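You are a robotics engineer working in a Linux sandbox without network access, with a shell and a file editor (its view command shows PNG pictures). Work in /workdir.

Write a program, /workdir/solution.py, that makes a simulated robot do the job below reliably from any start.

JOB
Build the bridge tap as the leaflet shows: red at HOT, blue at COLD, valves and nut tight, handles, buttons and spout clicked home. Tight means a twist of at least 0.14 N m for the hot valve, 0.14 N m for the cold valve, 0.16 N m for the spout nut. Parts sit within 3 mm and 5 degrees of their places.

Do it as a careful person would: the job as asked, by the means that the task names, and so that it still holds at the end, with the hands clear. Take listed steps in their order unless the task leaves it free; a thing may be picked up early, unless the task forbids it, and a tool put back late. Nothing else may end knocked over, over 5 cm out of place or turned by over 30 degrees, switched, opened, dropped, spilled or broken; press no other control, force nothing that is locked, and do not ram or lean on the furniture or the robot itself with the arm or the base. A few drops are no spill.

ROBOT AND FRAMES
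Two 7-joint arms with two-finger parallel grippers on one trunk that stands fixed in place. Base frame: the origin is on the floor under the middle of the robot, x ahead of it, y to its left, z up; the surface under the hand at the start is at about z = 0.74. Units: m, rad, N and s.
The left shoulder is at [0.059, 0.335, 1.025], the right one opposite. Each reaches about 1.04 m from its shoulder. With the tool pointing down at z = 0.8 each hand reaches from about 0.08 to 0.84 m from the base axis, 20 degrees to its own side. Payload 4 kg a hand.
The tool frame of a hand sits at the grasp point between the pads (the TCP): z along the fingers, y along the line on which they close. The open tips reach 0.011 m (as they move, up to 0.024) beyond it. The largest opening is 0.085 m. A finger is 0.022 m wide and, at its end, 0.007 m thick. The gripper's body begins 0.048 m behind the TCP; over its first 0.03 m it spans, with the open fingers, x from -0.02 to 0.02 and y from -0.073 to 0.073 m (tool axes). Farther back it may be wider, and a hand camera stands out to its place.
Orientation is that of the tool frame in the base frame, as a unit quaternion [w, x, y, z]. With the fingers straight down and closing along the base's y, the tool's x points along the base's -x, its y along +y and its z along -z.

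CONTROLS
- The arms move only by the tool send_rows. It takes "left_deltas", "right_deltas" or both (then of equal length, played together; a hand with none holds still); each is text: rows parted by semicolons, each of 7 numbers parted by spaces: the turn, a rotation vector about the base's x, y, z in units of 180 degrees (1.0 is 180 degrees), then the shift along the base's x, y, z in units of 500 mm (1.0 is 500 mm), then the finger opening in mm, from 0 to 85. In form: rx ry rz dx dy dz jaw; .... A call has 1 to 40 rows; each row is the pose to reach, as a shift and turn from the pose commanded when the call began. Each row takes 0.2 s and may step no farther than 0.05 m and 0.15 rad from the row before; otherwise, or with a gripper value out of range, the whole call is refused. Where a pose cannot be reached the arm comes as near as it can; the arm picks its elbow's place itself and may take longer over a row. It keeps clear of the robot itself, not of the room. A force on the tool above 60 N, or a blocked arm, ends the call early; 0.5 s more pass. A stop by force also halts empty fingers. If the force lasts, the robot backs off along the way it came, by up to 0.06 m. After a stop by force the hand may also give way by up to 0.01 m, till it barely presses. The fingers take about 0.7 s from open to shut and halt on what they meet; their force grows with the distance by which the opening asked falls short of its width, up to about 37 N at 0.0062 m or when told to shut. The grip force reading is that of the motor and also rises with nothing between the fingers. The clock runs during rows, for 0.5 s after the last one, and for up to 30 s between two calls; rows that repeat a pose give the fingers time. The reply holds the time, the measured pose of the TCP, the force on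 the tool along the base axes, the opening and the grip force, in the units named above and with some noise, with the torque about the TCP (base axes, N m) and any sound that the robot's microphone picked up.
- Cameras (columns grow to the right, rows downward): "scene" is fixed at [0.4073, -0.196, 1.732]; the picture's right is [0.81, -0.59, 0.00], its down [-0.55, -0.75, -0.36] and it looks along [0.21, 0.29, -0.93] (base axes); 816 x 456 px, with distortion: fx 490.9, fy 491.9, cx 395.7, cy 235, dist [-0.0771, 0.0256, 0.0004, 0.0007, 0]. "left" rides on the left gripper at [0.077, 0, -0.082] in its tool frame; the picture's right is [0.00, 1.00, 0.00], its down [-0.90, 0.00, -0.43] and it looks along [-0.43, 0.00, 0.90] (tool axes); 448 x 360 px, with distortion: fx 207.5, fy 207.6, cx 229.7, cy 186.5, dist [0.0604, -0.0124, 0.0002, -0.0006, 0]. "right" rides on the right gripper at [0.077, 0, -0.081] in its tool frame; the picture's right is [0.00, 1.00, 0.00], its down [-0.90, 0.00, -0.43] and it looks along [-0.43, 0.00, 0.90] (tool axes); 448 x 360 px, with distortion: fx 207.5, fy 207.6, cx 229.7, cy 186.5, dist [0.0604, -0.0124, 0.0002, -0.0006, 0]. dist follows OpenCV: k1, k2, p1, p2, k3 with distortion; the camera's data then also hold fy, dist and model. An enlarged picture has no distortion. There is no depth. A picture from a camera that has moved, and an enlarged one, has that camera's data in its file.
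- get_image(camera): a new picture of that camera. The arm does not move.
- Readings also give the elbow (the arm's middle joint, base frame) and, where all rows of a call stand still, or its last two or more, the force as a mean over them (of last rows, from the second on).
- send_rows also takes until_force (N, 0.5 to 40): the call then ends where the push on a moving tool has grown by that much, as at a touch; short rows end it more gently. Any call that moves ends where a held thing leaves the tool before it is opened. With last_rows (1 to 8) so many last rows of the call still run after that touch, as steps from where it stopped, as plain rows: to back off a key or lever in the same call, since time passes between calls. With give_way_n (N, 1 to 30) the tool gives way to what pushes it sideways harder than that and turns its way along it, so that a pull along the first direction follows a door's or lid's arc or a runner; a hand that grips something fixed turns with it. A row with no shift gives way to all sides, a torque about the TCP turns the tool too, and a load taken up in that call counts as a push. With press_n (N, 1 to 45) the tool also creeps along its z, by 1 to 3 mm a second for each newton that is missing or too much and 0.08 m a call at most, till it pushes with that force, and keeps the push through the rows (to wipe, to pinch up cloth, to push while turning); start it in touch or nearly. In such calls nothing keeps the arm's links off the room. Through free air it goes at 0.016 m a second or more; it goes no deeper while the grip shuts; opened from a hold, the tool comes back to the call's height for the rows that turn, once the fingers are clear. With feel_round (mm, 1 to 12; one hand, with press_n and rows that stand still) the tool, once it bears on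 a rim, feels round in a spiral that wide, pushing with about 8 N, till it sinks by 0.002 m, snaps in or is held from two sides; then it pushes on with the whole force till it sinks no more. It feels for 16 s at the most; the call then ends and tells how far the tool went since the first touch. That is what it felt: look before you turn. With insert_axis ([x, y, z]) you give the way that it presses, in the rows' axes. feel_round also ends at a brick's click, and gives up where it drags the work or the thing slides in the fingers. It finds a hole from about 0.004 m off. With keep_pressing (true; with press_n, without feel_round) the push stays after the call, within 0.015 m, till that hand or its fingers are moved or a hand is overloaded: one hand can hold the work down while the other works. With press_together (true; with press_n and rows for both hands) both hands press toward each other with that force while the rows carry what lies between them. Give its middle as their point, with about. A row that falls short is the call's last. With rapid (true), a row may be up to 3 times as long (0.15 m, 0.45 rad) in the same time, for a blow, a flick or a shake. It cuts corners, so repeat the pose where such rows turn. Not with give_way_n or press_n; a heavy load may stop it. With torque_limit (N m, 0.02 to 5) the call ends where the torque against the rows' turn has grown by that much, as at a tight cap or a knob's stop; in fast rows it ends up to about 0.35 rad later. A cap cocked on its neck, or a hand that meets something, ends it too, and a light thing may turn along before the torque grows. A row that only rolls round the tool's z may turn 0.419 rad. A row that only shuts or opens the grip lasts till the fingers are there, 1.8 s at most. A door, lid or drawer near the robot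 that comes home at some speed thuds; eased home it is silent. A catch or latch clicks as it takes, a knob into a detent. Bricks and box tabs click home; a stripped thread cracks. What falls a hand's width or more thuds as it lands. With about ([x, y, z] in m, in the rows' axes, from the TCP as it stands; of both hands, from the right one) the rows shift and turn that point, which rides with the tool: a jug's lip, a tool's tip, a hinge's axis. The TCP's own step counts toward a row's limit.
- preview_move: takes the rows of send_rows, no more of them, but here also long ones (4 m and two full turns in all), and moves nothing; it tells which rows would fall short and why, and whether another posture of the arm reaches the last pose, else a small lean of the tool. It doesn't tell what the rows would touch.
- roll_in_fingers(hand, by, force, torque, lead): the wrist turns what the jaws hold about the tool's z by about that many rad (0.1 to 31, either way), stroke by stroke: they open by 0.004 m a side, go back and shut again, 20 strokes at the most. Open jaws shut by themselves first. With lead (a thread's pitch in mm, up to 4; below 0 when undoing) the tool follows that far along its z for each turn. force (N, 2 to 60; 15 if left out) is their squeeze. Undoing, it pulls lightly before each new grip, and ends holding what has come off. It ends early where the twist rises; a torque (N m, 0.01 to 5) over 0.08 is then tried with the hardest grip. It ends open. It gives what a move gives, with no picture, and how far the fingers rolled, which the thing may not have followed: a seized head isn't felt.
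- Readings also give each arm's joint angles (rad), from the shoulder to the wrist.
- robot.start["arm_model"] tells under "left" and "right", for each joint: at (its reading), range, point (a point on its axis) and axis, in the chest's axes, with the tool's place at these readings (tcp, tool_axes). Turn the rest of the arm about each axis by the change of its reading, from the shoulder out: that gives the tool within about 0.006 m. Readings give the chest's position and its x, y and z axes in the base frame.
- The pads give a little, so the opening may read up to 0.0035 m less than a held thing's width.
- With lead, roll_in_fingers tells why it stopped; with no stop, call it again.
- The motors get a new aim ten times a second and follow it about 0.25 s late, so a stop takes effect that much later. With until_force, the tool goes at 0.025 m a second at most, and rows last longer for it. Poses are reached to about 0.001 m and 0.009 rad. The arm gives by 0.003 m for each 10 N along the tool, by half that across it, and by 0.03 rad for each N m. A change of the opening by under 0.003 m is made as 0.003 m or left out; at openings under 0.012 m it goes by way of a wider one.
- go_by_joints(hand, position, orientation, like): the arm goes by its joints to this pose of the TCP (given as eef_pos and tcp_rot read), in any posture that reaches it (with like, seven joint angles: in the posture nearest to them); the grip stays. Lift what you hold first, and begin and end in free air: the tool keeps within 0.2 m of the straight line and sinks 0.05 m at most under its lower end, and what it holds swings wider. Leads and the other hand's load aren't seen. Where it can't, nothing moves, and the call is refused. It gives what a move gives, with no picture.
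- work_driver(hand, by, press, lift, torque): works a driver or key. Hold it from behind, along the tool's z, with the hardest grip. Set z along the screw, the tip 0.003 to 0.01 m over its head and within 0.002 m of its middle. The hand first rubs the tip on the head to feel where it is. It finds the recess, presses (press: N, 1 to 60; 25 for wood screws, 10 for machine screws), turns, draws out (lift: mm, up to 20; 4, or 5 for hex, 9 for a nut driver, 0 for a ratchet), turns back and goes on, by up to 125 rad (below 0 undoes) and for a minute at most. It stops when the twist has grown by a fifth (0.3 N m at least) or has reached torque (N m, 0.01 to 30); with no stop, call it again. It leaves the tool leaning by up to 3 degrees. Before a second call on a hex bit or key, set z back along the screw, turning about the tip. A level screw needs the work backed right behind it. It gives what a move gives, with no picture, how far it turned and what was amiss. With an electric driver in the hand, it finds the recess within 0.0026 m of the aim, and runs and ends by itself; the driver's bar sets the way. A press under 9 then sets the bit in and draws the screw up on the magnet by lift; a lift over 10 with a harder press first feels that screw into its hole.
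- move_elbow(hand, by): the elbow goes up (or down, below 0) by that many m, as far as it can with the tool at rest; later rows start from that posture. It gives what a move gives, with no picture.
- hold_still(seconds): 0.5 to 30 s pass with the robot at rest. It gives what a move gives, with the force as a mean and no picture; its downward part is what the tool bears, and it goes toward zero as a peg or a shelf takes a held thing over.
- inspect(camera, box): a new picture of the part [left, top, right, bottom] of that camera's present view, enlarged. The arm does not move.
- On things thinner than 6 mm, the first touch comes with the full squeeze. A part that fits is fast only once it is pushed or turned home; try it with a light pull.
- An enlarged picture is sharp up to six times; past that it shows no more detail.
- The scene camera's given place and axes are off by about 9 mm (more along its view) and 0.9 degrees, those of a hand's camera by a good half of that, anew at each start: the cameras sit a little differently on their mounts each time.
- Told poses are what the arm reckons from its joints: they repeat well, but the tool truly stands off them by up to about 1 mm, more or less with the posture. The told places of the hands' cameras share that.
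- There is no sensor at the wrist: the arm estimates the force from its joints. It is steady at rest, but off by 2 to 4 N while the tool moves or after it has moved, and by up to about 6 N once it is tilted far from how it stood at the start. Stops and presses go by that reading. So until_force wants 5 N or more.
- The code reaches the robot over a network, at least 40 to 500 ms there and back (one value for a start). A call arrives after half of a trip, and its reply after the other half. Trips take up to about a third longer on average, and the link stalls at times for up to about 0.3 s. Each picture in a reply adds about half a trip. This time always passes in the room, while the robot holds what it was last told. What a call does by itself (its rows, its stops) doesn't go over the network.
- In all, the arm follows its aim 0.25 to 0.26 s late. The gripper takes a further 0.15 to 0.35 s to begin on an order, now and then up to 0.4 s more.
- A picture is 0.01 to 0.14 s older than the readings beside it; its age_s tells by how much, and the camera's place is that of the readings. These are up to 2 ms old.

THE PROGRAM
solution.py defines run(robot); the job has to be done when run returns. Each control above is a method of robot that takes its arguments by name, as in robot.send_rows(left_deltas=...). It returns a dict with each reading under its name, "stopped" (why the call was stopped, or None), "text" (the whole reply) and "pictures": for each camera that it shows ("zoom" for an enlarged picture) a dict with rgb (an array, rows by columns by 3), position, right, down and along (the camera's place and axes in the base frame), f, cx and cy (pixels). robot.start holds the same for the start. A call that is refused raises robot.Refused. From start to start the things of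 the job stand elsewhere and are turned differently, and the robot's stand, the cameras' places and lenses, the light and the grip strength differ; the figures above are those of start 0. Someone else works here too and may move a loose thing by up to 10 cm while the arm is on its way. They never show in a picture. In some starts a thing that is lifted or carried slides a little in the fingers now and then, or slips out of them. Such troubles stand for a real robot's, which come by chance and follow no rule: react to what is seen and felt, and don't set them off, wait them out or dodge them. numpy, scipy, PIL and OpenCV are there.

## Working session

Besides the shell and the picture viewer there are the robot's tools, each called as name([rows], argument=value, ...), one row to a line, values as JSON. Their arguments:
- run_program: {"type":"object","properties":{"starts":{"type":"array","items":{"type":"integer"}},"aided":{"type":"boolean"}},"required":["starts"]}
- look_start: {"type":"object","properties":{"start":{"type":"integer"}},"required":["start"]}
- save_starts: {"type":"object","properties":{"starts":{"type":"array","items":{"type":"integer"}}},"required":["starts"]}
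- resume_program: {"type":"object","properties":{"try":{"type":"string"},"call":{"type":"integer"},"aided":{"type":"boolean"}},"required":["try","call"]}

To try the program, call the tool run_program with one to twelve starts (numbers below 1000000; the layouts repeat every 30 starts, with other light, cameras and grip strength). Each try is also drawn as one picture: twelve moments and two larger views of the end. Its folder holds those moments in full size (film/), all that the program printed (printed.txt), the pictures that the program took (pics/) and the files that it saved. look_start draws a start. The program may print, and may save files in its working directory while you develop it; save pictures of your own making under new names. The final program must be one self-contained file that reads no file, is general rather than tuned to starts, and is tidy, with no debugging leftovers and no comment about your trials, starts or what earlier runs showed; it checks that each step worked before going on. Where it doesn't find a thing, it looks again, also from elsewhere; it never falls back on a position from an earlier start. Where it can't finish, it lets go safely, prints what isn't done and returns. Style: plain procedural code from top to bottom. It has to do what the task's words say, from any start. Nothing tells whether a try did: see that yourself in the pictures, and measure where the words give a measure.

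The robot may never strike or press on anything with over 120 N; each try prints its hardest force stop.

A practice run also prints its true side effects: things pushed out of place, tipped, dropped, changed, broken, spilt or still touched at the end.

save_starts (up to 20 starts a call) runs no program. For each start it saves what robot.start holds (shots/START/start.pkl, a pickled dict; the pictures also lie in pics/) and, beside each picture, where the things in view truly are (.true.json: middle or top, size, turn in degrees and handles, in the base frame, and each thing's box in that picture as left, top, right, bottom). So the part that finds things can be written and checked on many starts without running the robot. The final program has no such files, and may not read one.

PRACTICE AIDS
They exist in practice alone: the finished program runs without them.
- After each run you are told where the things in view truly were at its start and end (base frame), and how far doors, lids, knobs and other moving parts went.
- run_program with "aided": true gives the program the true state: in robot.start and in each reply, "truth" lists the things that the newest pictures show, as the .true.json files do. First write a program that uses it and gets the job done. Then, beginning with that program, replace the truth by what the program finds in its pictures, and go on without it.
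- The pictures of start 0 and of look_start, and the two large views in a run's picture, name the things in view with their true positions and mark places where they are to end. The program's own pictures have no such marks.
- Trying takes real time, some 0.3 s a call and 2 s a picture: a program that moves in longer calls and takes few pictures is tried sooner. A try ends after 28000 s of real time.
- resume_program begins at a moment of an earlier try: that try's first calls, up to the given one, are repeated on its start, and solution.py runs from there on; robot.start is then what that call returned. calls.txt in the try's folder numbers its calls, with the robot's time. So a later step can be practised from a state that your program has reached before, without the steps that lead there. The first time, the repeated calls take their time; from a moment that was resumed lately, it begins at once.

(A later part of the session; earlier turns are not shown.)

View /workdir/pics/m0.png

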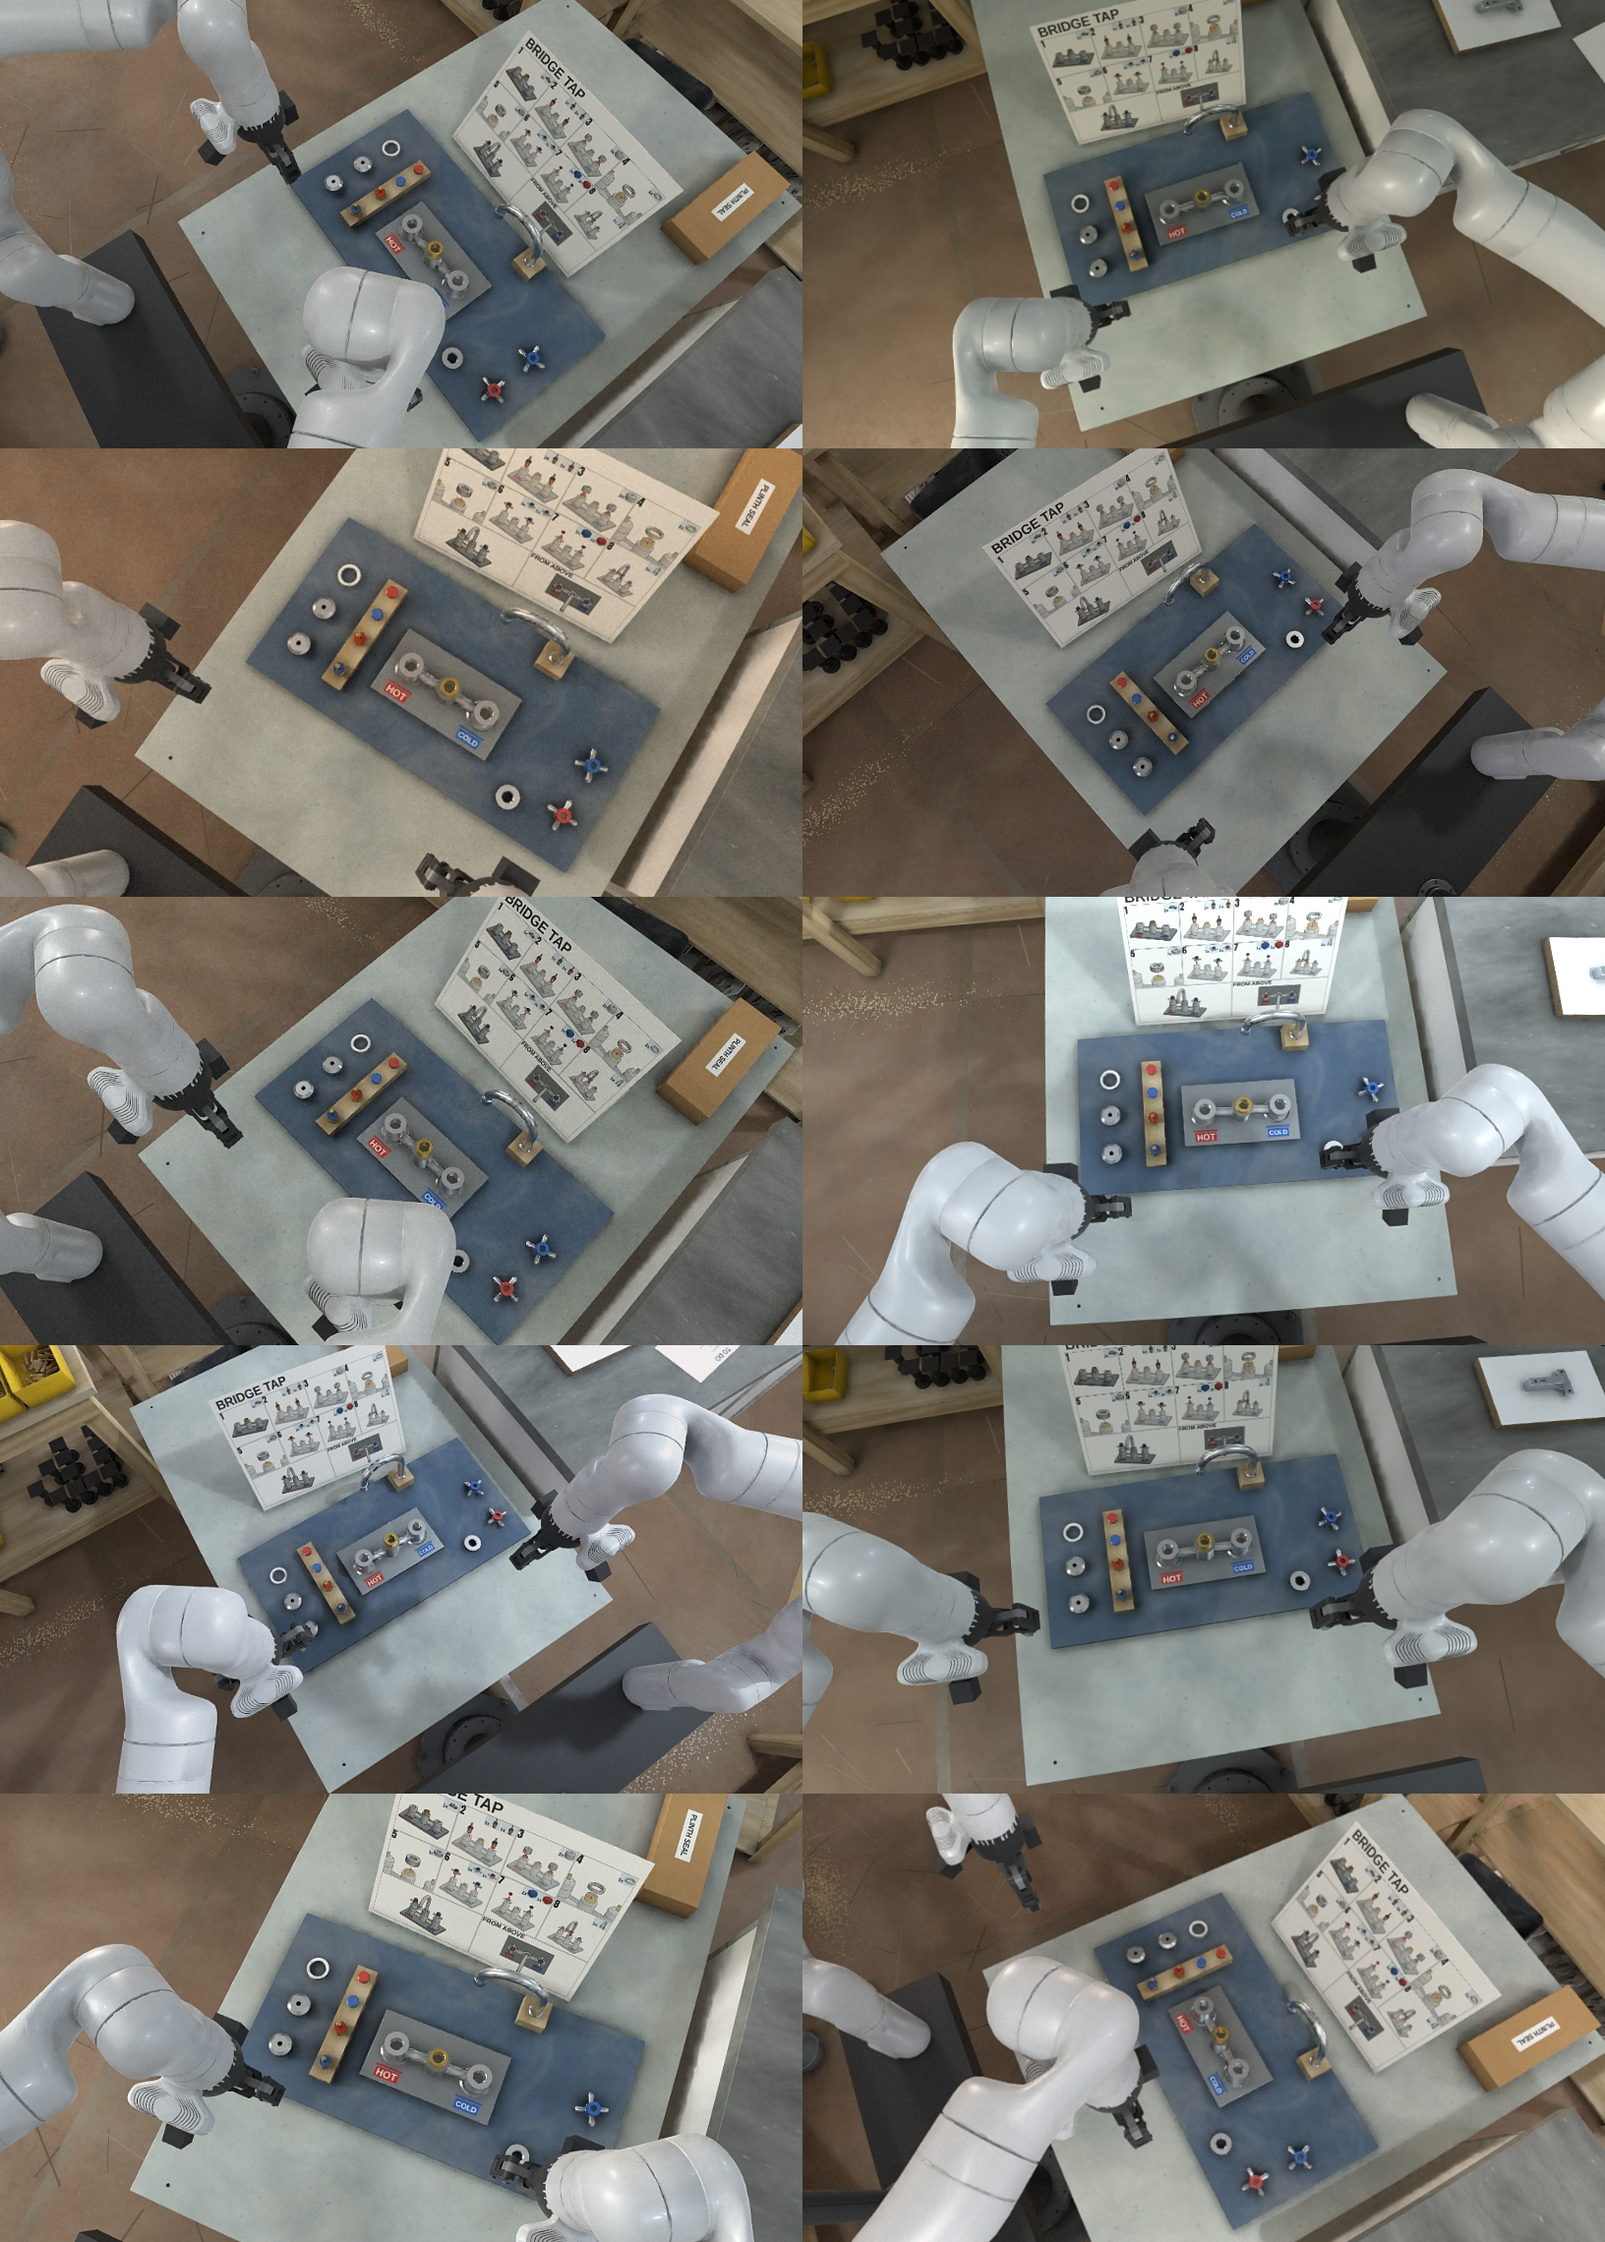

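```bash
mkdir -p /workdir/dev; cd /workdir; cat > solution.py <<'EOF'
import numpy as np
from scipy.spatial.transform import Rotation as Rot
def run(robot):
    print([m for m in dir(robot) if not m.startswith('_')])
    r = robot.inspect(camera="scene", box=[410, 0, 740, 200]); print(r['text']); print({k:v for k,v in r['pictures']['zoom'].items() if k!='rgb'}, r['pictures']['zoom']['rgb'].shape)
    r = robot.inspect(camera="scene", box=[430, 0, 560, 80])
    r = robot.inspect(camera="scene", box=[500, 0, 630, 90])
    r = robot.inspect(camera="scene", box=[580, 10, 730, 130])
    r = robot.inspect(camera="scene", box=[420, 20, 550, 110])
    r = robot.inspect(camera="scene", box=[510, 50, 680, 150])
    r = robot.inspect(camera="scene", box=[420, 70, 640, 200])
    r = robot.inspect(camera="scene", box=[280, 100, 430, 260])
    r = robot.inspect(camera="scene", box=[370, 180, 530, 320])
    r = robot.inspect(camera="scene", box=[490, 150, 600, 240])
    r = robot.inspect(camera="scene", box=[490, 290, 630, 400])
EOF
```

```text
(no output)
```

run_program(starts=[2], aided=true)

```text
start 2: the program ran to its end; ended at 4 s after 11 calls; force stops 0; side effects: none; picture: runs/004_start2/film.png
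truly, at the start (base frame, m): valve shroud middle [0.595, 0.27, 0.763], turned -90.0 degrees; valve shroud middle [0.675, 0.27, 0.763], turned -90.0 degrees; bearing ring middle [0.755, 0.27, 0.755], turned -90.0 degrees; hot valve middle [0.66, 0.18, 0.783], turned -90.0 degrees; hot handle middle [0.595, -0.28, 0.764], turned -90.0 degrees; hot button middle [0.765, 0.18, 0.775], turned -90.0 degrees; cold valve middle [0.595, 0.18, 0.783], turned -90.0 degrees; cold handle middle [0.695, -0.28, 0.764], turned -70.0 degrees; cold button middle [0.715, 0.18, 0.775], turned -90.0 degrees; spout nut middle [0.57, -0.185, 0.759], turned -90.0 degrees; swivel spout middle [0.82, -0.073, 0.828], turned 180.0 degrees; tap body middle [0.665, 0.0, 0.792], turned -90.0 degrees
truly, at the end (base frame, m): valve shroud middle [0.595, 0.27, 0.763], turned -90.0 degrees; valve shroud middle [0.675, 0.27, 0.763], turned -90.0 degrees; bearing ring middle [0.755, 0.27, 0.755], turned -90.0 degrees; hot valve middle [0.66, 0.18, 0.783], turned -90.0 degrees; hot handle middle [0.595, -0.28, 0.764], turned -90.0 degrees; hot button middle [0.765, 0.18, 0.775], turned -90.0 degrees; cold valve middle [0.595, 0.18, 0.783], turned -90.0 degrees; cold handle middle [0.695, -0.28, 0.764], turned -70.0 degrees; cold button middle [0.715, 0.18, 0.775], turned -90.0 degrees; spout nut middle [0.57, -0.185, 0.759], turned -90.0 degrees; swivel spout middle [0.82, -0.073, 0.828], turned 180.0 degrees; tap body middle [0.665, 0.0, 0.792], turned -90.0 degrees
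['Refused', 'start']
2.17 times; it has an f, cx and cy of its own
{'position': array([ 0.5016, -0.0181,  1.7503]), 'right': array([ 0.5581, -0.8298,  0.    ]), 'down': array([-0.8144, -0.5478, -0.1913]), 'along': array([ 0.1588,  0.1068, -0.9815]), 'f': 1235.5, 'cx': 4.8, 'cy': 528.4, 'age_s': 0.106} (453, 816, 3)
```

```bash
cd /workdir; ls -R runs/004_start2 | head -80; cat runs/004_start2/calls.txt
```

```text
runs/004_start2:
calls.txt
film
film.png
pics
printed.txt
solution.py

runs/004_start2/film:
00_0s.png
01_0s.png
02_0s.png
03_0s.png
04_0s.png
05_0s.png
06_4s.png
07_4s.png
08_4s.png
09_4s.png
10_4s.png
11_4s.png

runs/004_start2/pics:
000_left.json
000_left.png
000_right.json
000_right.png
000_scene.json
000_scene.png
001_zoom.json
001_zoom.png
002_zoom.json
002_zoom.png
003_zoom.json
003_zoom.png
004_zoom.json
004_zoom.png
005_zoom.json
005_zoom.png
006_zoom.json
006_zoom.png
007_zoom.json
007_zoom.png
008_zoom.json
008_zoom.png
009_zoom.json
009_zoom.png
010_zoom.json
010_zoom.png
011_zoom.json
011_zoom.png
1 0.2 s inspect
2 0.6 s inspect
3 0.9 s inspect
4 1.2 s inspect
5 1.5 s inspect
6 1.8 s inspect
7 2.1 s inspect
8 2.5 s inspect
9 2.7 s inspect
10 3.2 s inspect
11 3.5 s inspect
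```

```bash
cd /workdir; cat > dev/mont.py <<'EOF'
import sys
from PIL import Image, ImageDraw
out=sys.argv[1]; cols=int(sys.argv[2]); files=sys.argv[3:]
ims=[Image.open(f).convert('RGB') for f in files]
w=max(i.width for i in ims); h=max(i.height for i in ims)
rows=(len(ims)+cols-1)//cols
m=Image.new('RGB',(w*cols,h*rows))
for k,i in enumerate(ims):
    d=ImageDraw.Draw(i); d.text((3,3),files[k].split('/')[-1],fill=(255,255,0))
    m.paste(i,((k%cols)*w,(k//cols)*h))
m.save(out)
EOF
python3 dev/mont.py pics/a.png 2 runs/004_start2/pics/00[1-7]_zoom.png; python3 dev/mont.py pics/b.png 2 runs/004_start2/pics/0{08,09,10,11}_zoom.png
```

```text
(no output)
```

View /workdir/pics/a.png

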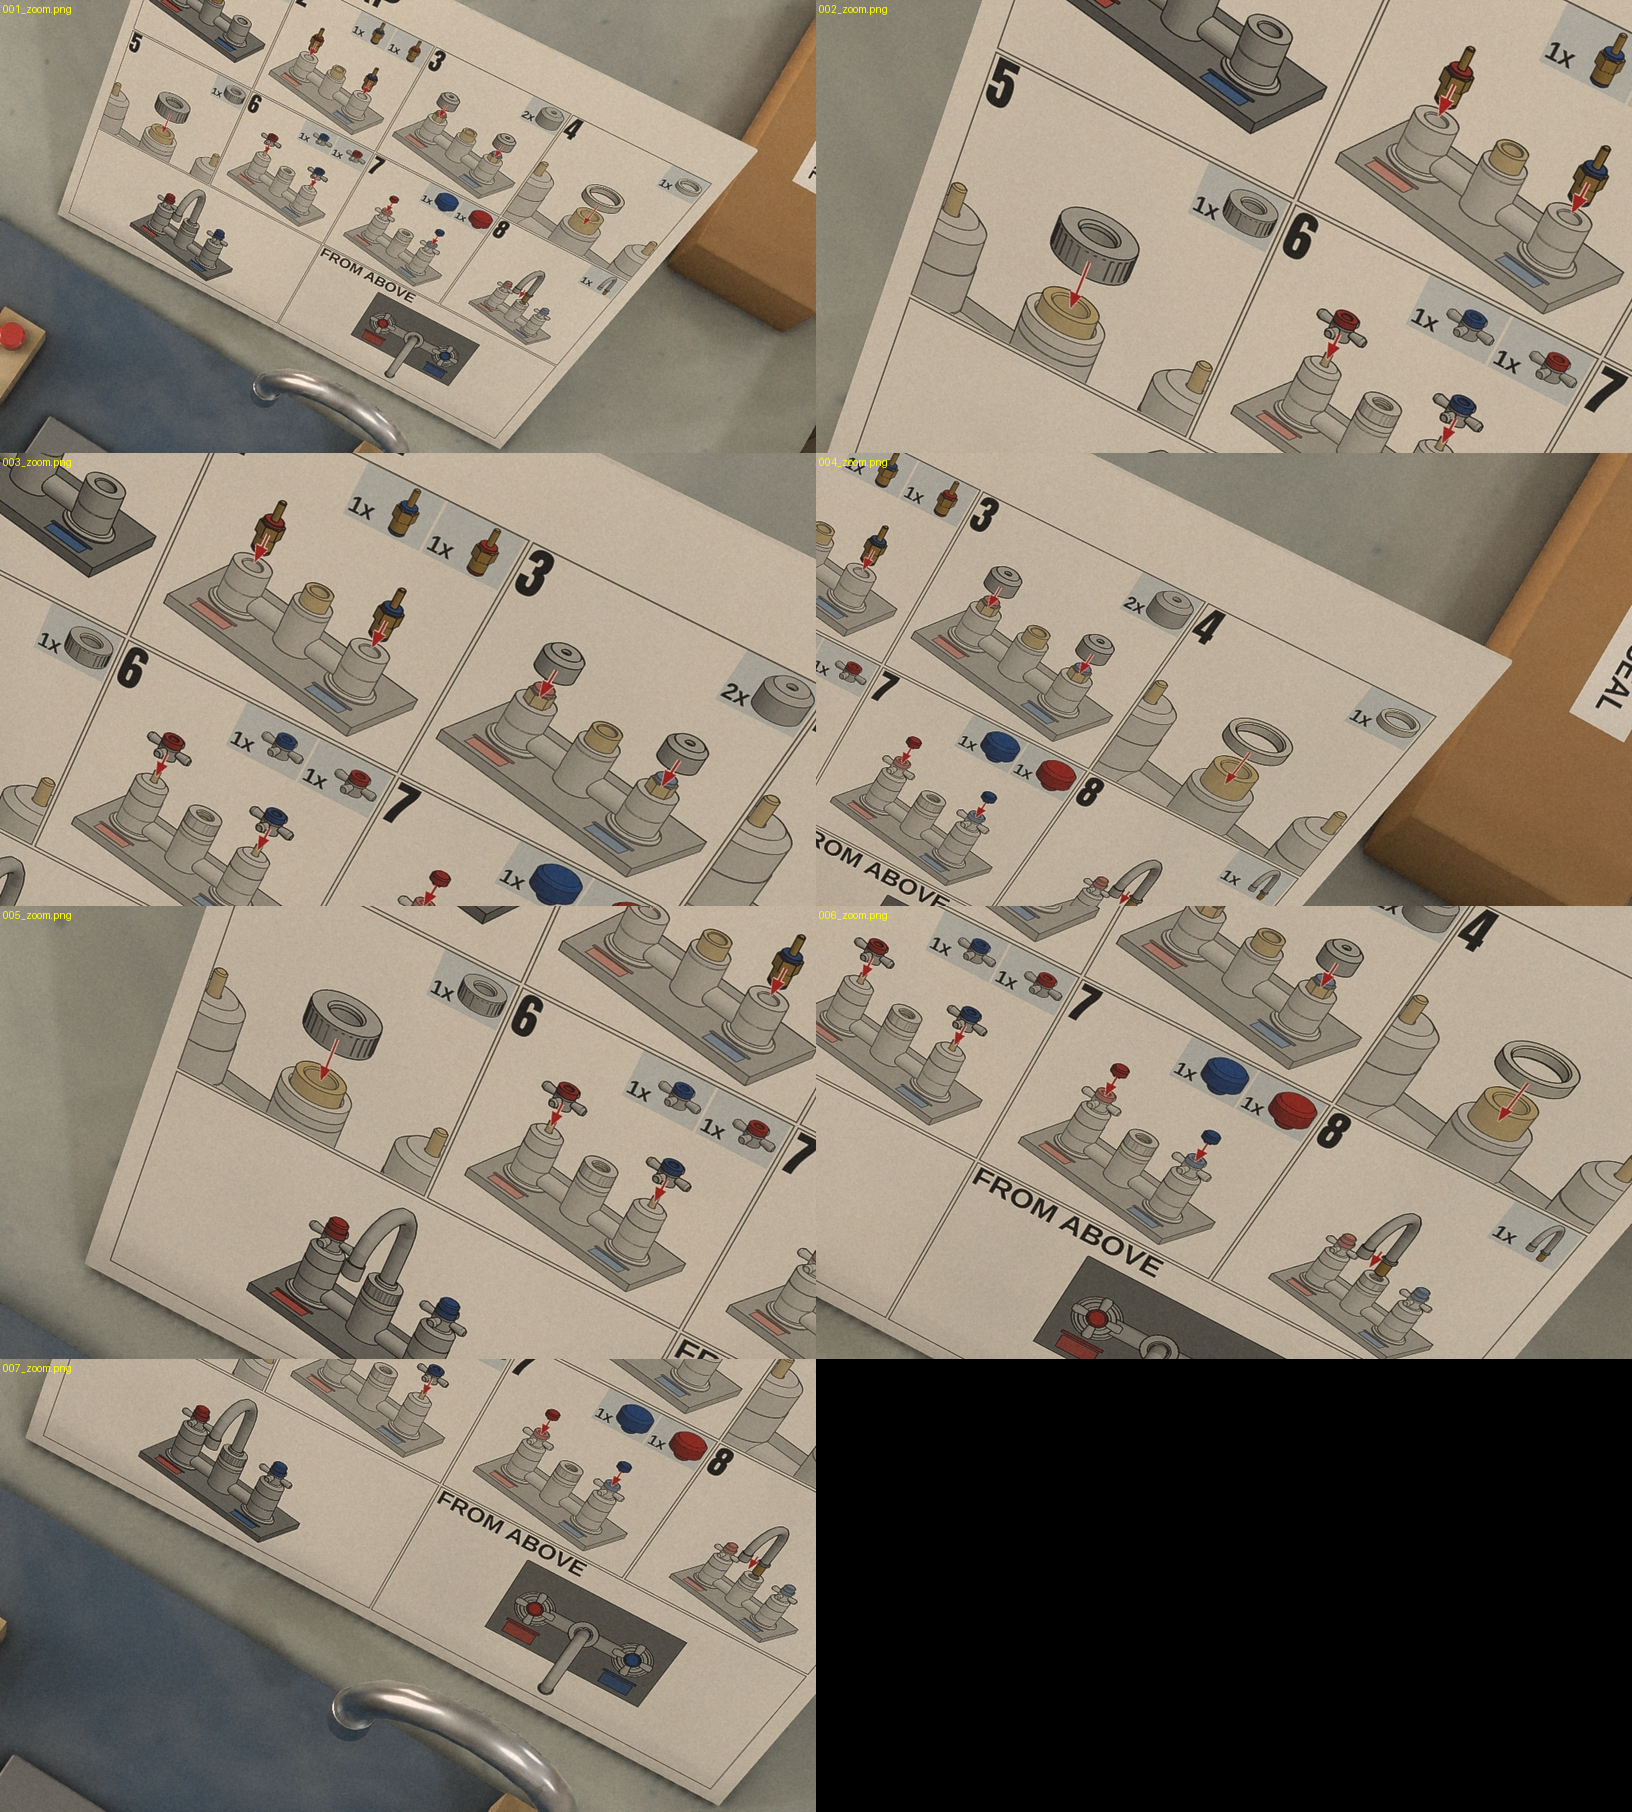

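View /workdir/pics/b.png

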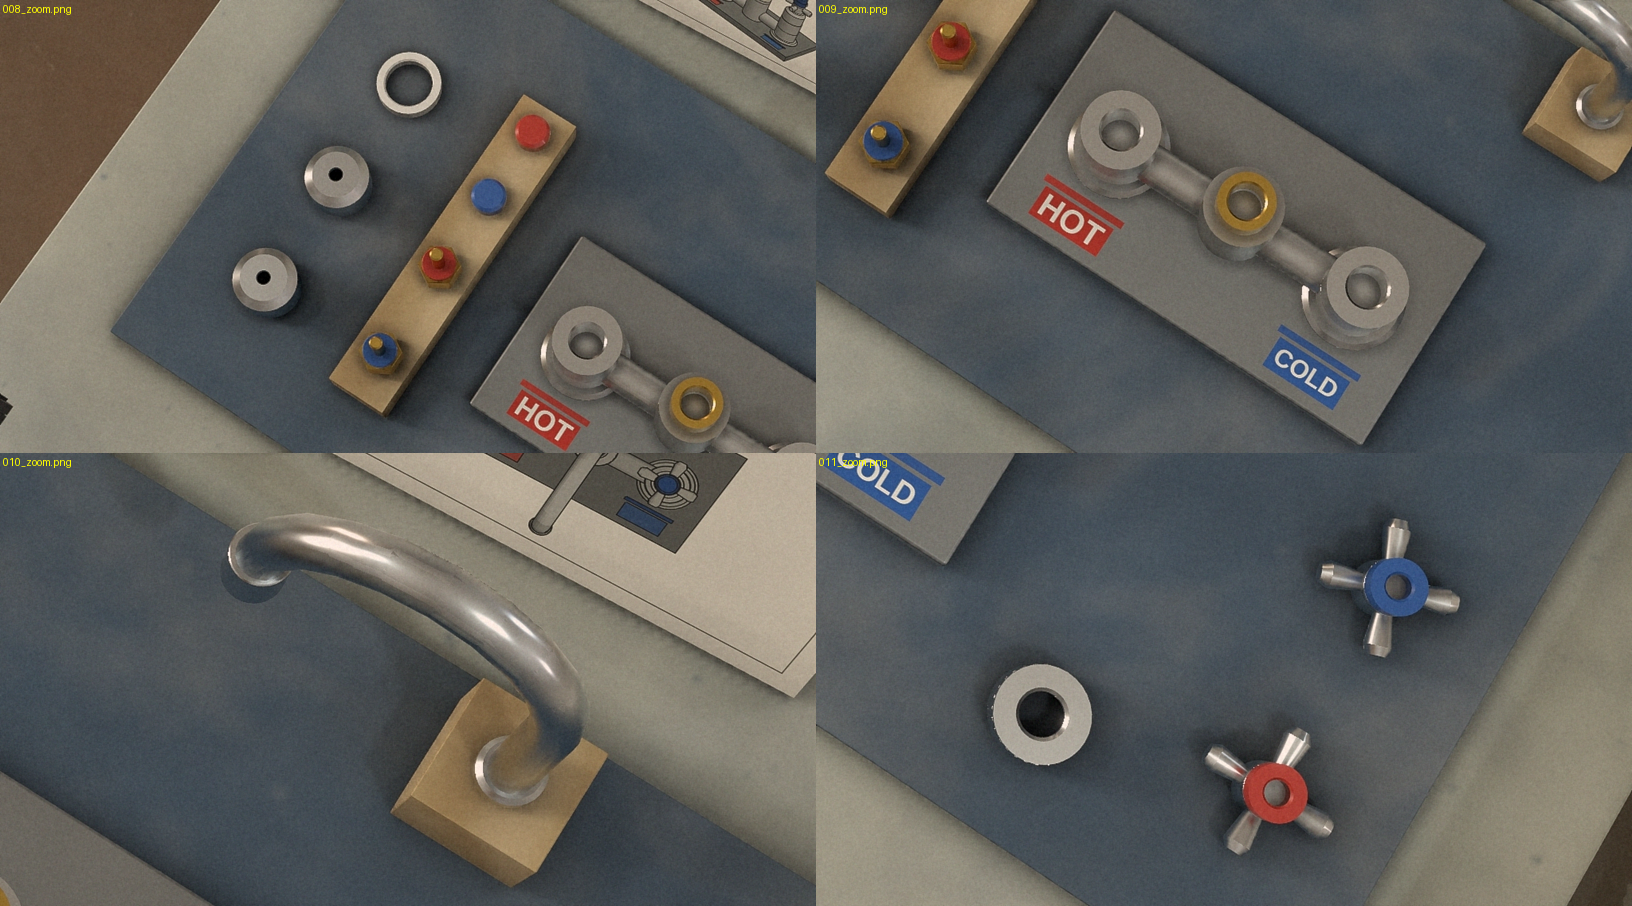

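```bash
cd /workdir; cat > dev/lib0.py <<'EOF'
import numpy as np, pickle
from scipy.spatial.transform import Rotation as Rot
DOWN = np.diag([-1.0, 1.0, -1.0])
S = {}
def Rz(a): return Rot.from_rotvec([0,0,a]).as_matrix()
def Ry(a): return Rot.from_rotvec([0,a,0]).as_matrix()
def note(r):
    if 'left_eef_pos' in r or 'right_eef_pos' in r:
        S.update(r)
    return r
def pose(h):
    q = S[h+'_tcp_rot']
    return np.array(S[h+'_eef_pos']), Rot.from_quat([q[1],q[2],q[3],q[0]]).as_matrix()
CMD = {}
JAW = {'left':85.0,'right':85.0}
def init(robot):
    note(robot.start)
    for h in ('left','right'):
        CMD[h] = pose(h)
def move(robot, h, p, R=None, jaw=None, step=0.04, rstep=0.14, hold=0, **kw):
    p0,R0 = CMD[h]
    p = np.array(p,float)
    if R is None: R = R0
    if jaw is not None: JAW[h]=jaw
    rv = Rot.from_matrix(R@R0.T).as_rotvec()
    n = int(max(1,np.ceil(np.linalg.norm(p-p0)/step),np.ceil(np.linalg.norm(rv)/rstep)))
    rows=[]
    for k in list(range(1,n+1))+[n]*hold:
        rows.append(' '.join('%.6f'%v for v in list(rv*k/n/np.pi)+list((p-p0)*k/n/0.5))+' %.2f'%JAW[h])
    r = note(robot.send_rows(**{h+'_deltas':'; '.join(rows)}, **kw))
    CMD[h]=(p,R)
    if r['stopped']:
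        print('STOPPED', r['stopped']); CMD[h]=pose(h)
    return r
def cam_nom(h):
    p,R = pose(h)
    return p+R@np.array([0.077,0,-0.082]), R@np.array([0,1.,0]), R@np.array([-0.9025,0,-0.4308]), R@np.array([-0.4308,0,0.9025])
def zoom(robot,h,P,rad):
    c,r,d,a = cam_nom(h)
    v=np.array(P)-c; z=v@a
    x,y=v@r/z,v@d/z
    k=1+0.0604*(x*x+y*y)
    u=229.7+207.5*x*k; w=186.5+207.5*y*k
    s=207.5*rad/z
    box=[int(max(0,u-s*1.244)),int(max(0,w-s)),int(min(448,u+s*1.244)),int(min(360,w+s))]
    return robot.inspect(camera=h,box=box)
def look(robot,h,P,dist,yaw=0,lean=0):
    R=Rz(yaw)@Ry(-lean)@DOWN
    a=R@np.array([-0.4308,0,0.9025])
    d=R@np.array([-0.9025,0,-0.4308])
    c=np.array(P)-a*dist
    return move(robot,h,c-R@np.array([0.077,0,-0.082]),R,hold=1)
EOF
cat dev/lib0.py > solution.py; cat >> solution.py <<'EOF'
def run(robot):
    init(robot)
    def shot(h,P,dist,rad,yaw=0,lean=0):
        r=look(robot,h,P,dist,yaw,lean)
        print(h,P,CMD[h][0].round(4),r[h+'_eef_pos'],r[h+'_tcp_rot'],r[h+'_joint angles'],list(r['pictures']))
        z=zoom(robot,h,P,rad)
        return r
    r=shot('left',[0.595,0.18,0.79],0.26,0.04,0,0.0)
    print(r['text']); print([k for k in r]); print(r.get('truth'))
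    shot('left',[0.595,0.18,0.79],0.26,0.035,0,0.8)
    shot('left',[0.595,0.27,0.765],0.26,0.035,0,0.7)
    shot('left',[0.66,0.18,0.79],0.26,0.035,-0.6,0.6)
    shot('left',[0.74,0.18,0.775],0.28,0.035,-0.6,0.6)
    shot('left',[0.755,0.27,0.755],0.26,0.035,0,0.4)
    shot('left',[0.685,0.08,0.80],0.26,0.05,0,0.8)
    shot('left',[0.685,0.0,0.80],0.26,0.05,0,0.8)
    move(robot,'left',[0.45,0.3,1.05],DOWN)
    shot('right',[0.57,-0.185,0.76],0.26,0.035,0,0.7)
    shot('right',[0.595,-0.28,0.765],0.26,0.035,0,0.7)
    shot('right',[0.685,-0.08,0.80],0.26,0.05,0,0.8)
    move(robot,'right',[0.6,-0.15,1.0],DOWN)
    shot('right',[0.82,-0.073,0.83],0.33,0.09,0,0.8)
    zoom(robot,'right',[0.82,-0.13,0.80],0.04)
    zoom(robot,'right',[0.82,-0.02,0.84],0.04)
    move(robot,'right',[0.45,-0.3,1.05],DOWN)
    r=robot.get_image(camera='right'); print(r['text'],[k for k in r])
    r=robot.hold_still(seconds=0.5); print(r['text'],[k for k in r])
    r=robot.preview_move(right_deltas='0 0 0 0.74 0.34 -0.3 85'); print(r)
    r=robot.preview_move(right_deltas='0 0 0 0.9 0.34 -0.3 85'); print(r)
EOF
```

```text
(no output)
```

run_program(starts=[5], aided=true)

```text
start 5: the program ran to its end; ended at 44 s after 33 calls; force stops 0; side effects: none; picture: runs/005_start5/film.png
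truly, at the start (base frame, m): valve shroud middle [0.595, 0.27, 0.763], turned -90.0 degrees; valve shroud middle [0.675, 0.27, 0.763], turned -90.0 degrees; bearing ring middle [0.755, 0.27, 0.755], turned -90.0 degrees; hot valve middle [0.66, 0.18, 0.783], turned -90.0 degrees; hot handle middle [0.595, -0.28, 0.764], turned -90.0 degrees; hot button middle [0.765, 0.18, 0.775], turned -90.0 degrees; cold valve middle [0.595, 0.18, 0.783], turned -90.0 degrees; cold handle middle [0.695, -0.28, 0.764], turned -70.0 degrees; cold button middle [0.715, 0.18, 0.775], turned -90.0 degrees; spout nut middle [0.57, -0.185, 0.759], turned -90.0 degrees; swivel spout middle [0.82, -0.074, 0.828], turned 180.0 degrees; tap body middle [0.665, 0.0, 0.792], turned -90.0 degrees; tap board middle [0.685, 0.0, 0.761], turned -90.0 degrees
truly, at the end (base frame, m): valve shroud middle [0.595, 0.27, 0.763], turned -90.0 degrees; valve shroud middle [0.675, 0.27, 0.763], turned -90.0 degrees; bearing ring middle [0.755, 0.27, 0.755], turned -90.0 degrees; hot valve middle [0.66, 0.18, 0.783], turned -90.0 degrees; hot handle middle [0.595, -0.28, 0.764], turned -90.0 degrees; hot button middle [0.765, 0.18, 0.775], turned -90.0 degrees; cold valve middle [0.595, 0.18, 0.783], turned -90.0 degrees; cold handle middle [0.695, -0.28, 0.764], turned -70.0 degrees; cold button middle [0.715, 0.18, 0.775], turned -90.0 degrees; spout nut middle [0.57, -0.185, 0.759], turned -90.0 degrees; swivel spout middle [0.82, -0.074, 0.828], turned 180.0 degrees; tap body middle [0.665, 0.0, 0.792], turned -90.0 degrees
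0.185, 0.759], 'size': [0.041, 0.041, 0.016], 'yaw': -90.0, 'tilt': 0, 'foot_top_z': [0.751, 0.767]}, {'name': 'swivel spout', 'centre': [0.82, -0.074, 0.828], 'size': [0.025, 0.134, 0.155], 'yaw': 180.0, 'tilt': 2, 'foot_top_z': [0.748, 0.908]}, {'name': 'tap body', 'centre': [0.665, 0.0, 0.792], 'size': [0.24, 0.13, 0.083], 'yaw': -90.0, 'tilt': 0, 'foot_top_z': [0.751, 0.834]}], 'pictures': {}}
{'stopped': None, 'text': 'right hand would fall short: row 1 (row 1: joint 4 at its end (1 is at the shoulder); short by 0.18 m and 0.0 rad; no clear posture reaches the last pose from here)', 'right hand would fall short': 'row 1 (row 1: joint 4 at its end (1 is at the shoulder); short by 0.18 m and 0.0 rad; no clear posture reaches the last pose from here)', 'truth': [{'name': 'valve shroud', 'centre': [0.595, 0.27, 0.763], 'size': [0.041, 0.041, 0.024], 'yaw': -90.0, 'tilt': 0, 'foot_top_z': [0.751, 0.775]}, {'name': 'valve shroud', 'centre': [0.675, 0.27, 0.763], 'size': [0.041, 0.041, 0.024], 'yaw': -90.0, 'tilt': 0, 'foot_top_z': [0.751, 0.775]}, {'name': 'bearing ring', 'centre': [0.755, 0.27, 0.755], 'size': [0.042, 0.042, 0.008], 'yaw': -90.0, 'tilt': 0, 'foot_top_z': [0.751, 0.759]}, {'name': 'hot valve', 'centre': [0.66, 0.18, 0.783], 'size': [0.027, 0.023, 0.06], 'yaw': -90.0, 'tilt': 0, 'foot_top_z': [0.753, 0.813]}, {'name': 'hot handle', 'centre': [0.595, -0.28, 0.764], 'size': [0.058, 0.058, 0.026], 'yaw': -90.0, 'tilt': 0, 'foot_top_z': [0.751, 0.777]}, {'name': 'hot button', 'centre': [0.765, 0.18, 0.775], 'size': [0.022, 0.022, 0.016], 'yaw': -90.0, 'tilt': 0, 'foot_top_z': [0.767, 0.783]}, {'name': 'cold valve', 'centre': [0.595, 0.18, 0.783], 'size': [0.027, 0.023, 0.06], 'yaw': -90.0, 'tilt': 0, 'foot_top_z': [0.753, 0.813]}, {'name': 'cold handle', 'centre':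 [0.695, -0.28, 0.764], 'size': [0.058, 0.058, 0.026], 'yaw': -70.0, 'tilt': 0, 'foot_top_z': [0.751, 0.777]}, {'name': 'cold button', 'centre': [0.715, 0.18, 0.775], 'size': [0.022, 0.022, 0.016], 'yaw': -90.0, 'tilt': 0, 'foot_top_z': [0.767, 0.783]}, {'name': 'spout nut', 'centre': [0.57, -0.185, 0.759], 'size': [0.041, 0.041, 0.016], 'yaw': -90.0, 'tilt': 0, 'foot_top_z': [0.751, 0.767]}, {'name': 'swivel spout', 'centre': [0.82, -0.074, 0.828], 'size': [0.025, 0.134, 0.155], 'yaw': 180.0, 'tilt': 2, 'foot_top_z': [0.748, 0.908]}, {'name': 'tap body', 'centre': [0.665, 0.0, 0.792], 'size': [0.24, 0.13, 0.083], 'yaw': -90.0, 'tilt': 0, 'foot_top_z': [0.751, 0.834]}], 'pictures': {}}
```

```bash
cd /workdir; cut -c1-600 runs/005_start5/printed.txt; ls runs/005_start5/pics | grep png | tr '\n' ' '; cat runs/005_start5/calls.txt | tr '\n' ';'; python3 dev/mont.py pics/a.png 4 runs/005_start5/pics/*_zoom.png
```

```text
left [0.595, 0.18, 0.79] [0.56   0.18   0.9427] [0.5601, 0.18, 0.9425] [-0.001, 0.001, 1.0, 0.001] [-0.225, 0.812, -1.028, 1.36, 0.691, 1.349, 2.335] []
clock: 2.0
left_eef_pos: [0.5601, 0.18, 0.9425]
left_tcp_rot: [-0.001, 0.001, 1.0, 0.001]
left_force: [0.6, 1.2, 1.3]
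left_wrist_torque: [-0.37, 0.06, 0.06]
left_grip_width: 0.0852
left_grip_force: 0.1
left_joint angles: [-0.225, 0.812, -1.028, 1.36, 0.691, 1.349, 2.335]
left_elbow: [0.3521, 0.4049, 1.3181]
right_eef_pos: [0.5226, -0.1474, 1.0267]
right_tcp_rot: [0.0, 0.0, 1.0, 0.0]
right_force: [0.7, -0.4, 0.1]
right_wrist_torque: [-0.07, 0.13, -0.01]
right_grip_width: 0.0852
right_grip_force: 0.1
right_joint angles: [0.009, 0.546, -0.639, 1.292, 0.319, 1.405, 2.513]
right_elbow: [0.2751, -0.335, 1.3859]
left joints allow a turn about the tool's z of: [0.873, -6.283]
chest position: [-0.0001, -0.0001, 1.0248]
chest axes: [[1.0, 0.0, 0.0], [0.0, 1.0, 0.0], [0.0, 0.0, 1.0]]
['stopped', 'text', 'clock', 'left_eef_pos', 'left_tcp_rot', 'left_force', 'left_wrist_torque', 'left_grip_width', 'left_grip_force', 'left_joint angles', 'left_elbow', 'right_eef_pos', 'right_tcp_rot', 'right_force', 'right_wrist_torque', 'right_grip_width', 'right_grip_force', 'right_joint angles', 'right_elbow', "left joints allow a turn about the tool's z of", 'chest position', 'chest axes', 'truth', 'pictures']
[{'name': 'valve shroud', 'centre': [0.595, 0.27, 0.763], 'size': [0.041, 0.041, 0.024], 'yaw': -90.0, 'tilt': 0, 'foot_top_z': [0.751, 0.775]}, {'name': 'valve shroud', 'centre': [0.675, 0.27, 0.763], 'size': [0.041, 0.041, 0.024], 'yaw': -90.0, 'tilt': 0, 'foot_top_z': [0.751, 0.775]}, {'name': 'bearing ring', 'centre': [0.755, 0.27, 0.755], 'size': [0.042, 0.042, 0.008], 'yaw': -90.0, 'tilt': 0, 'foot_top_z': [0.751, 0.759]}, {'name': 'hot valve', 'centre': [0.66, 0.18, 0.783], 'size': [0.027, 0.023, 0.06], 'yaw': -90.0, 'tilt': 0, 'foot_top_z': [0.753, 0.813]}, {'name': 'hot handle', 'cent
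left [0.595, 0.18, 0.79] [0.4611 0.18   0.8712] [0.4612, 0.1796, 0.8713] [0.39, 0.0, 0.921, -0.003] [0.033, 0.703, -0.929, 2.515, 2.061, 1.166, 0.52] []
left [0.595, 0.27, 0.765] [0.4699 0.27   0.8592] [0.4674, 0.2296, 0.865] [0.36, 0.001, 0.933, 0.0] [-0.386, 1.136, -1.506, 2.532, 1.983, 1.599, 0.935] []
left [0.66, 0.18, 0.79] [0.565  0.245  0.8962] [0.5631, 0.204, 0.9023] [0.3, 0.278, 0.908, -0.089] [-0.756, 0.904, -1.346, 2.087, 1.599, 0.604, 2.227] []
left [0.74, 0.18, 0.775] [0.6307 0.2548 0.8913] [0.6288, 0.2138, 0.8968] [0.3, 0.279, 0.908, -0.091] [-0.707, 0.997, -1.306, 1.881, 1.468, 0.628, 2.48] []
left [0.755, 0.27, 0.755] [0.6633 0.27   0.882 ] [0.6613, 0.2288, 0.8882] [0.216, -0.001, 0.976, 0.003] [-0.396, 0.918, -1.121, 1.632, 1.318, 0.962, 1.988] []
left [0.685, 0.08, 0.8] [0.5511 0.08   0.8812] [0.5489, 0.0387, 0.8876] [0.407, 0.0, 0.914, 0.001] [0.358, 0.744, -0.71, 2.018, 1.831, 1.03, 0.819] []
left [0.685, 0.0, 0.8] [0.5511 0.     0.8812] [0.5491, -0.041, 0.8872] [0.406, -0.001, 0.914, 0.002] [0.508, 0.834, -0.717, 1.801, 1.721, 1.114, 0.93] []
right [0.57, -0.185, 0.76] [ 0.4449 -0.185   0.8542] [0.4454, -0.1851, 0.8544] [0.343, 0.001, 0.939, 0.0] [0.206, 0.552, -0.604, 2.508, 2.098, 0.834, 0.457] []
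right [0.595, -0.28, 0.765] [ 0.4699 -0.28    0.8592] [0.4612, -0.2369, 0.8578] [0.34, -0.001, 0.941, 0.0] [-0.424, 1.124, -1.504, 2.529, 1.957, 1.543, 0.962] []
right [0.685, -0.08, 0.8] [ 0.5511 -0.08    0.8812] [0.5424, -0.0362, 0.8789] [0.386, -0.001, 0.923, -0.001] [0.084, 1.168, -1.365, 1.995, 1.979, 1.607, 1.045] []
right [0.82, -0.073, 0.83] [ 0.6198 -0.073   0.9336] [0.6101, -0.0295, 0.932] [0.388, 0.0, 0.922, -0.001] [0.04, 1.026, -1.297, 1.778, 1.871, 1.396, 1.271] []
taken ['stopped', 'text', 'taken', 'truth', 'pictures']
clock: 43.3
left_eef_pos: [0.4475, 0.2585, 1.056]
left_tcp_rot: [0.019, 0.002, 1.0, 0.003]
left_force: [0.1, 0.8, -0.1]
left_mean force: [0.06, 0.75, -0.07]
left_wrist_torque: [-0.13, -0.11, 0.03]
left_grip_width: 0.0852
left_grip_force: 0.2
left_joint angles: [-0.717, 0.545, -1.45, 1.593, 0.572, 1.464, 2.381]
left_elbow: [0.213, 0.4781, 1.3881]
right_eef_pos: [0.4411, -0.2571, 1.0484]
right_tcp_rot: [-0.003, -0.001, 1.0, -0.002]
right_force: [-0.8, 0.9, 2.1]
right_mean force: [-0.87, 0.85, 2.04]
right_wrist_torque: [-0.23, -0.08, 0.02]
right_grip_width: 0.0852
right_grip_force: 0.1
right_joint angles: [-0.637, 0.897, -1.838, 1.592, 0.871, 1.773, 2.025]
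right_elbow: [0.3129, -0.5339, 1.2919]
chest position: [-0.0001, -0.0001, 1.0248]
chest axes: [[1.0, 0.0, 0.0], [0.0, 1.0, 0.0], [0.0, 0.0, 1.0]] ['stopped', 'text', 'clock', 'left_eef_pos', 'left_tcp_rot', 'left_force', 'left_mean force', 'left_wrist_torque', 'left_grip_width', 'left_grip_force', 'left_joint angles', 'left_elbow', 'right_eef_pos', 'right_tcp_rot', 'right_force', 'right_mean force', 'right_wrist_torque', 'right_grip_width', 'right_grip_force', 'right_joint angles', 'right_elbow', 'chest position', 'chest axes', 'truth', 'pictures']
{'stopped': None, 'text': 'right hand would fall short: row 1 (row 1: joint 4 at its end (1 is at the shoulder); short by 0.094 m and 0.0 rad; no clear posture reaches the last pose from here; it does with the tool turned by [0.367, -0.367, 0.0] rad about the base axes)', 'right hand would fall short': 'row 1 (row 1: joint 4 at its end (1 is at the shoulder); short by 0.094 m and 0.0 rad; no clear posture reaches the last pose from here; it does with the tool turned by [0.367, -0.367, 0.0] rad about the base axes)', 'truth': [{'name': 'valve shroud', 'centre': [0.595, 0.27, 0.763], 'size': [0.
{'stopped': None, 'text': 'right hand would fall short: row 1 (row 1: joint 4 at its end (1 is at the shoulder); short by 0.18 m and 0.0 rad; no clear posture reaches the last pose from here)', 'right hand would fall short': 'row 1 (row 1: joint 4 at its end (1 is at the shoulder); short by 0.18 m and 0.0 rad; no clear posture reaches the last pose from here)', 'truth': [{'name': 'valve shroud', 'centre': [0.595, 0.27, 0.763], 'size': [0.041, 0.041, 0.024], 'yaw': -90.0, 'tilt': 0, 'foot_top_z': [0.751, 0.775]}, {'name': 'valve shroud', 'centre': [0.675, 0.27, 0.763], 'size': [0.041, 0.041, 0.
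000_left.png 000_right.png 000_scene.png 002_zoom.png 005_zoom.png 007_zoom.png 010_zoom.png 012_zoom.png 014_zoom.png 017_zoom.png 019_zoom.png 023_zoom.png 025_zoom.png 028_zoom.png 031_zoom.png 032_zoom.png 034_zoom.png 036_right.png 1 2.0 s send_rows;2 2.3 s inspect;3 5.5 s send_rows;4 5.7 s inspect;5 8.4 s send_rows;6 8.6 s inspect;7 11.2 s send_rows;8 11.4 s inspect;9 13.0 s send_rows;10 13.2 s inspect;11 15.4 s send_rows;12 15.6 s inspect;13 18.3 s send_rows;14 18.5 s inspect;15 20.1 s send_rows;16 20.3 s inspect;17 23.1 s send_rows;18 26.9 s send_rows;19 27.2 s inspect;20 30.6 s send_rows;21 30.9 s inspect;22 33.2 s send_rows;23 33.5 s inspect;24 35.7 s send_rows;25 37.9 s send_rows;26 38.1 s inspect;27 38.5 s inspect;28 39.0 s inspect;29 41.6 s send_rows;30 41.9 s get_image;31 43.3 s hold_still;32 43.6 s preview_move;33 43.8 s preview_move;
```

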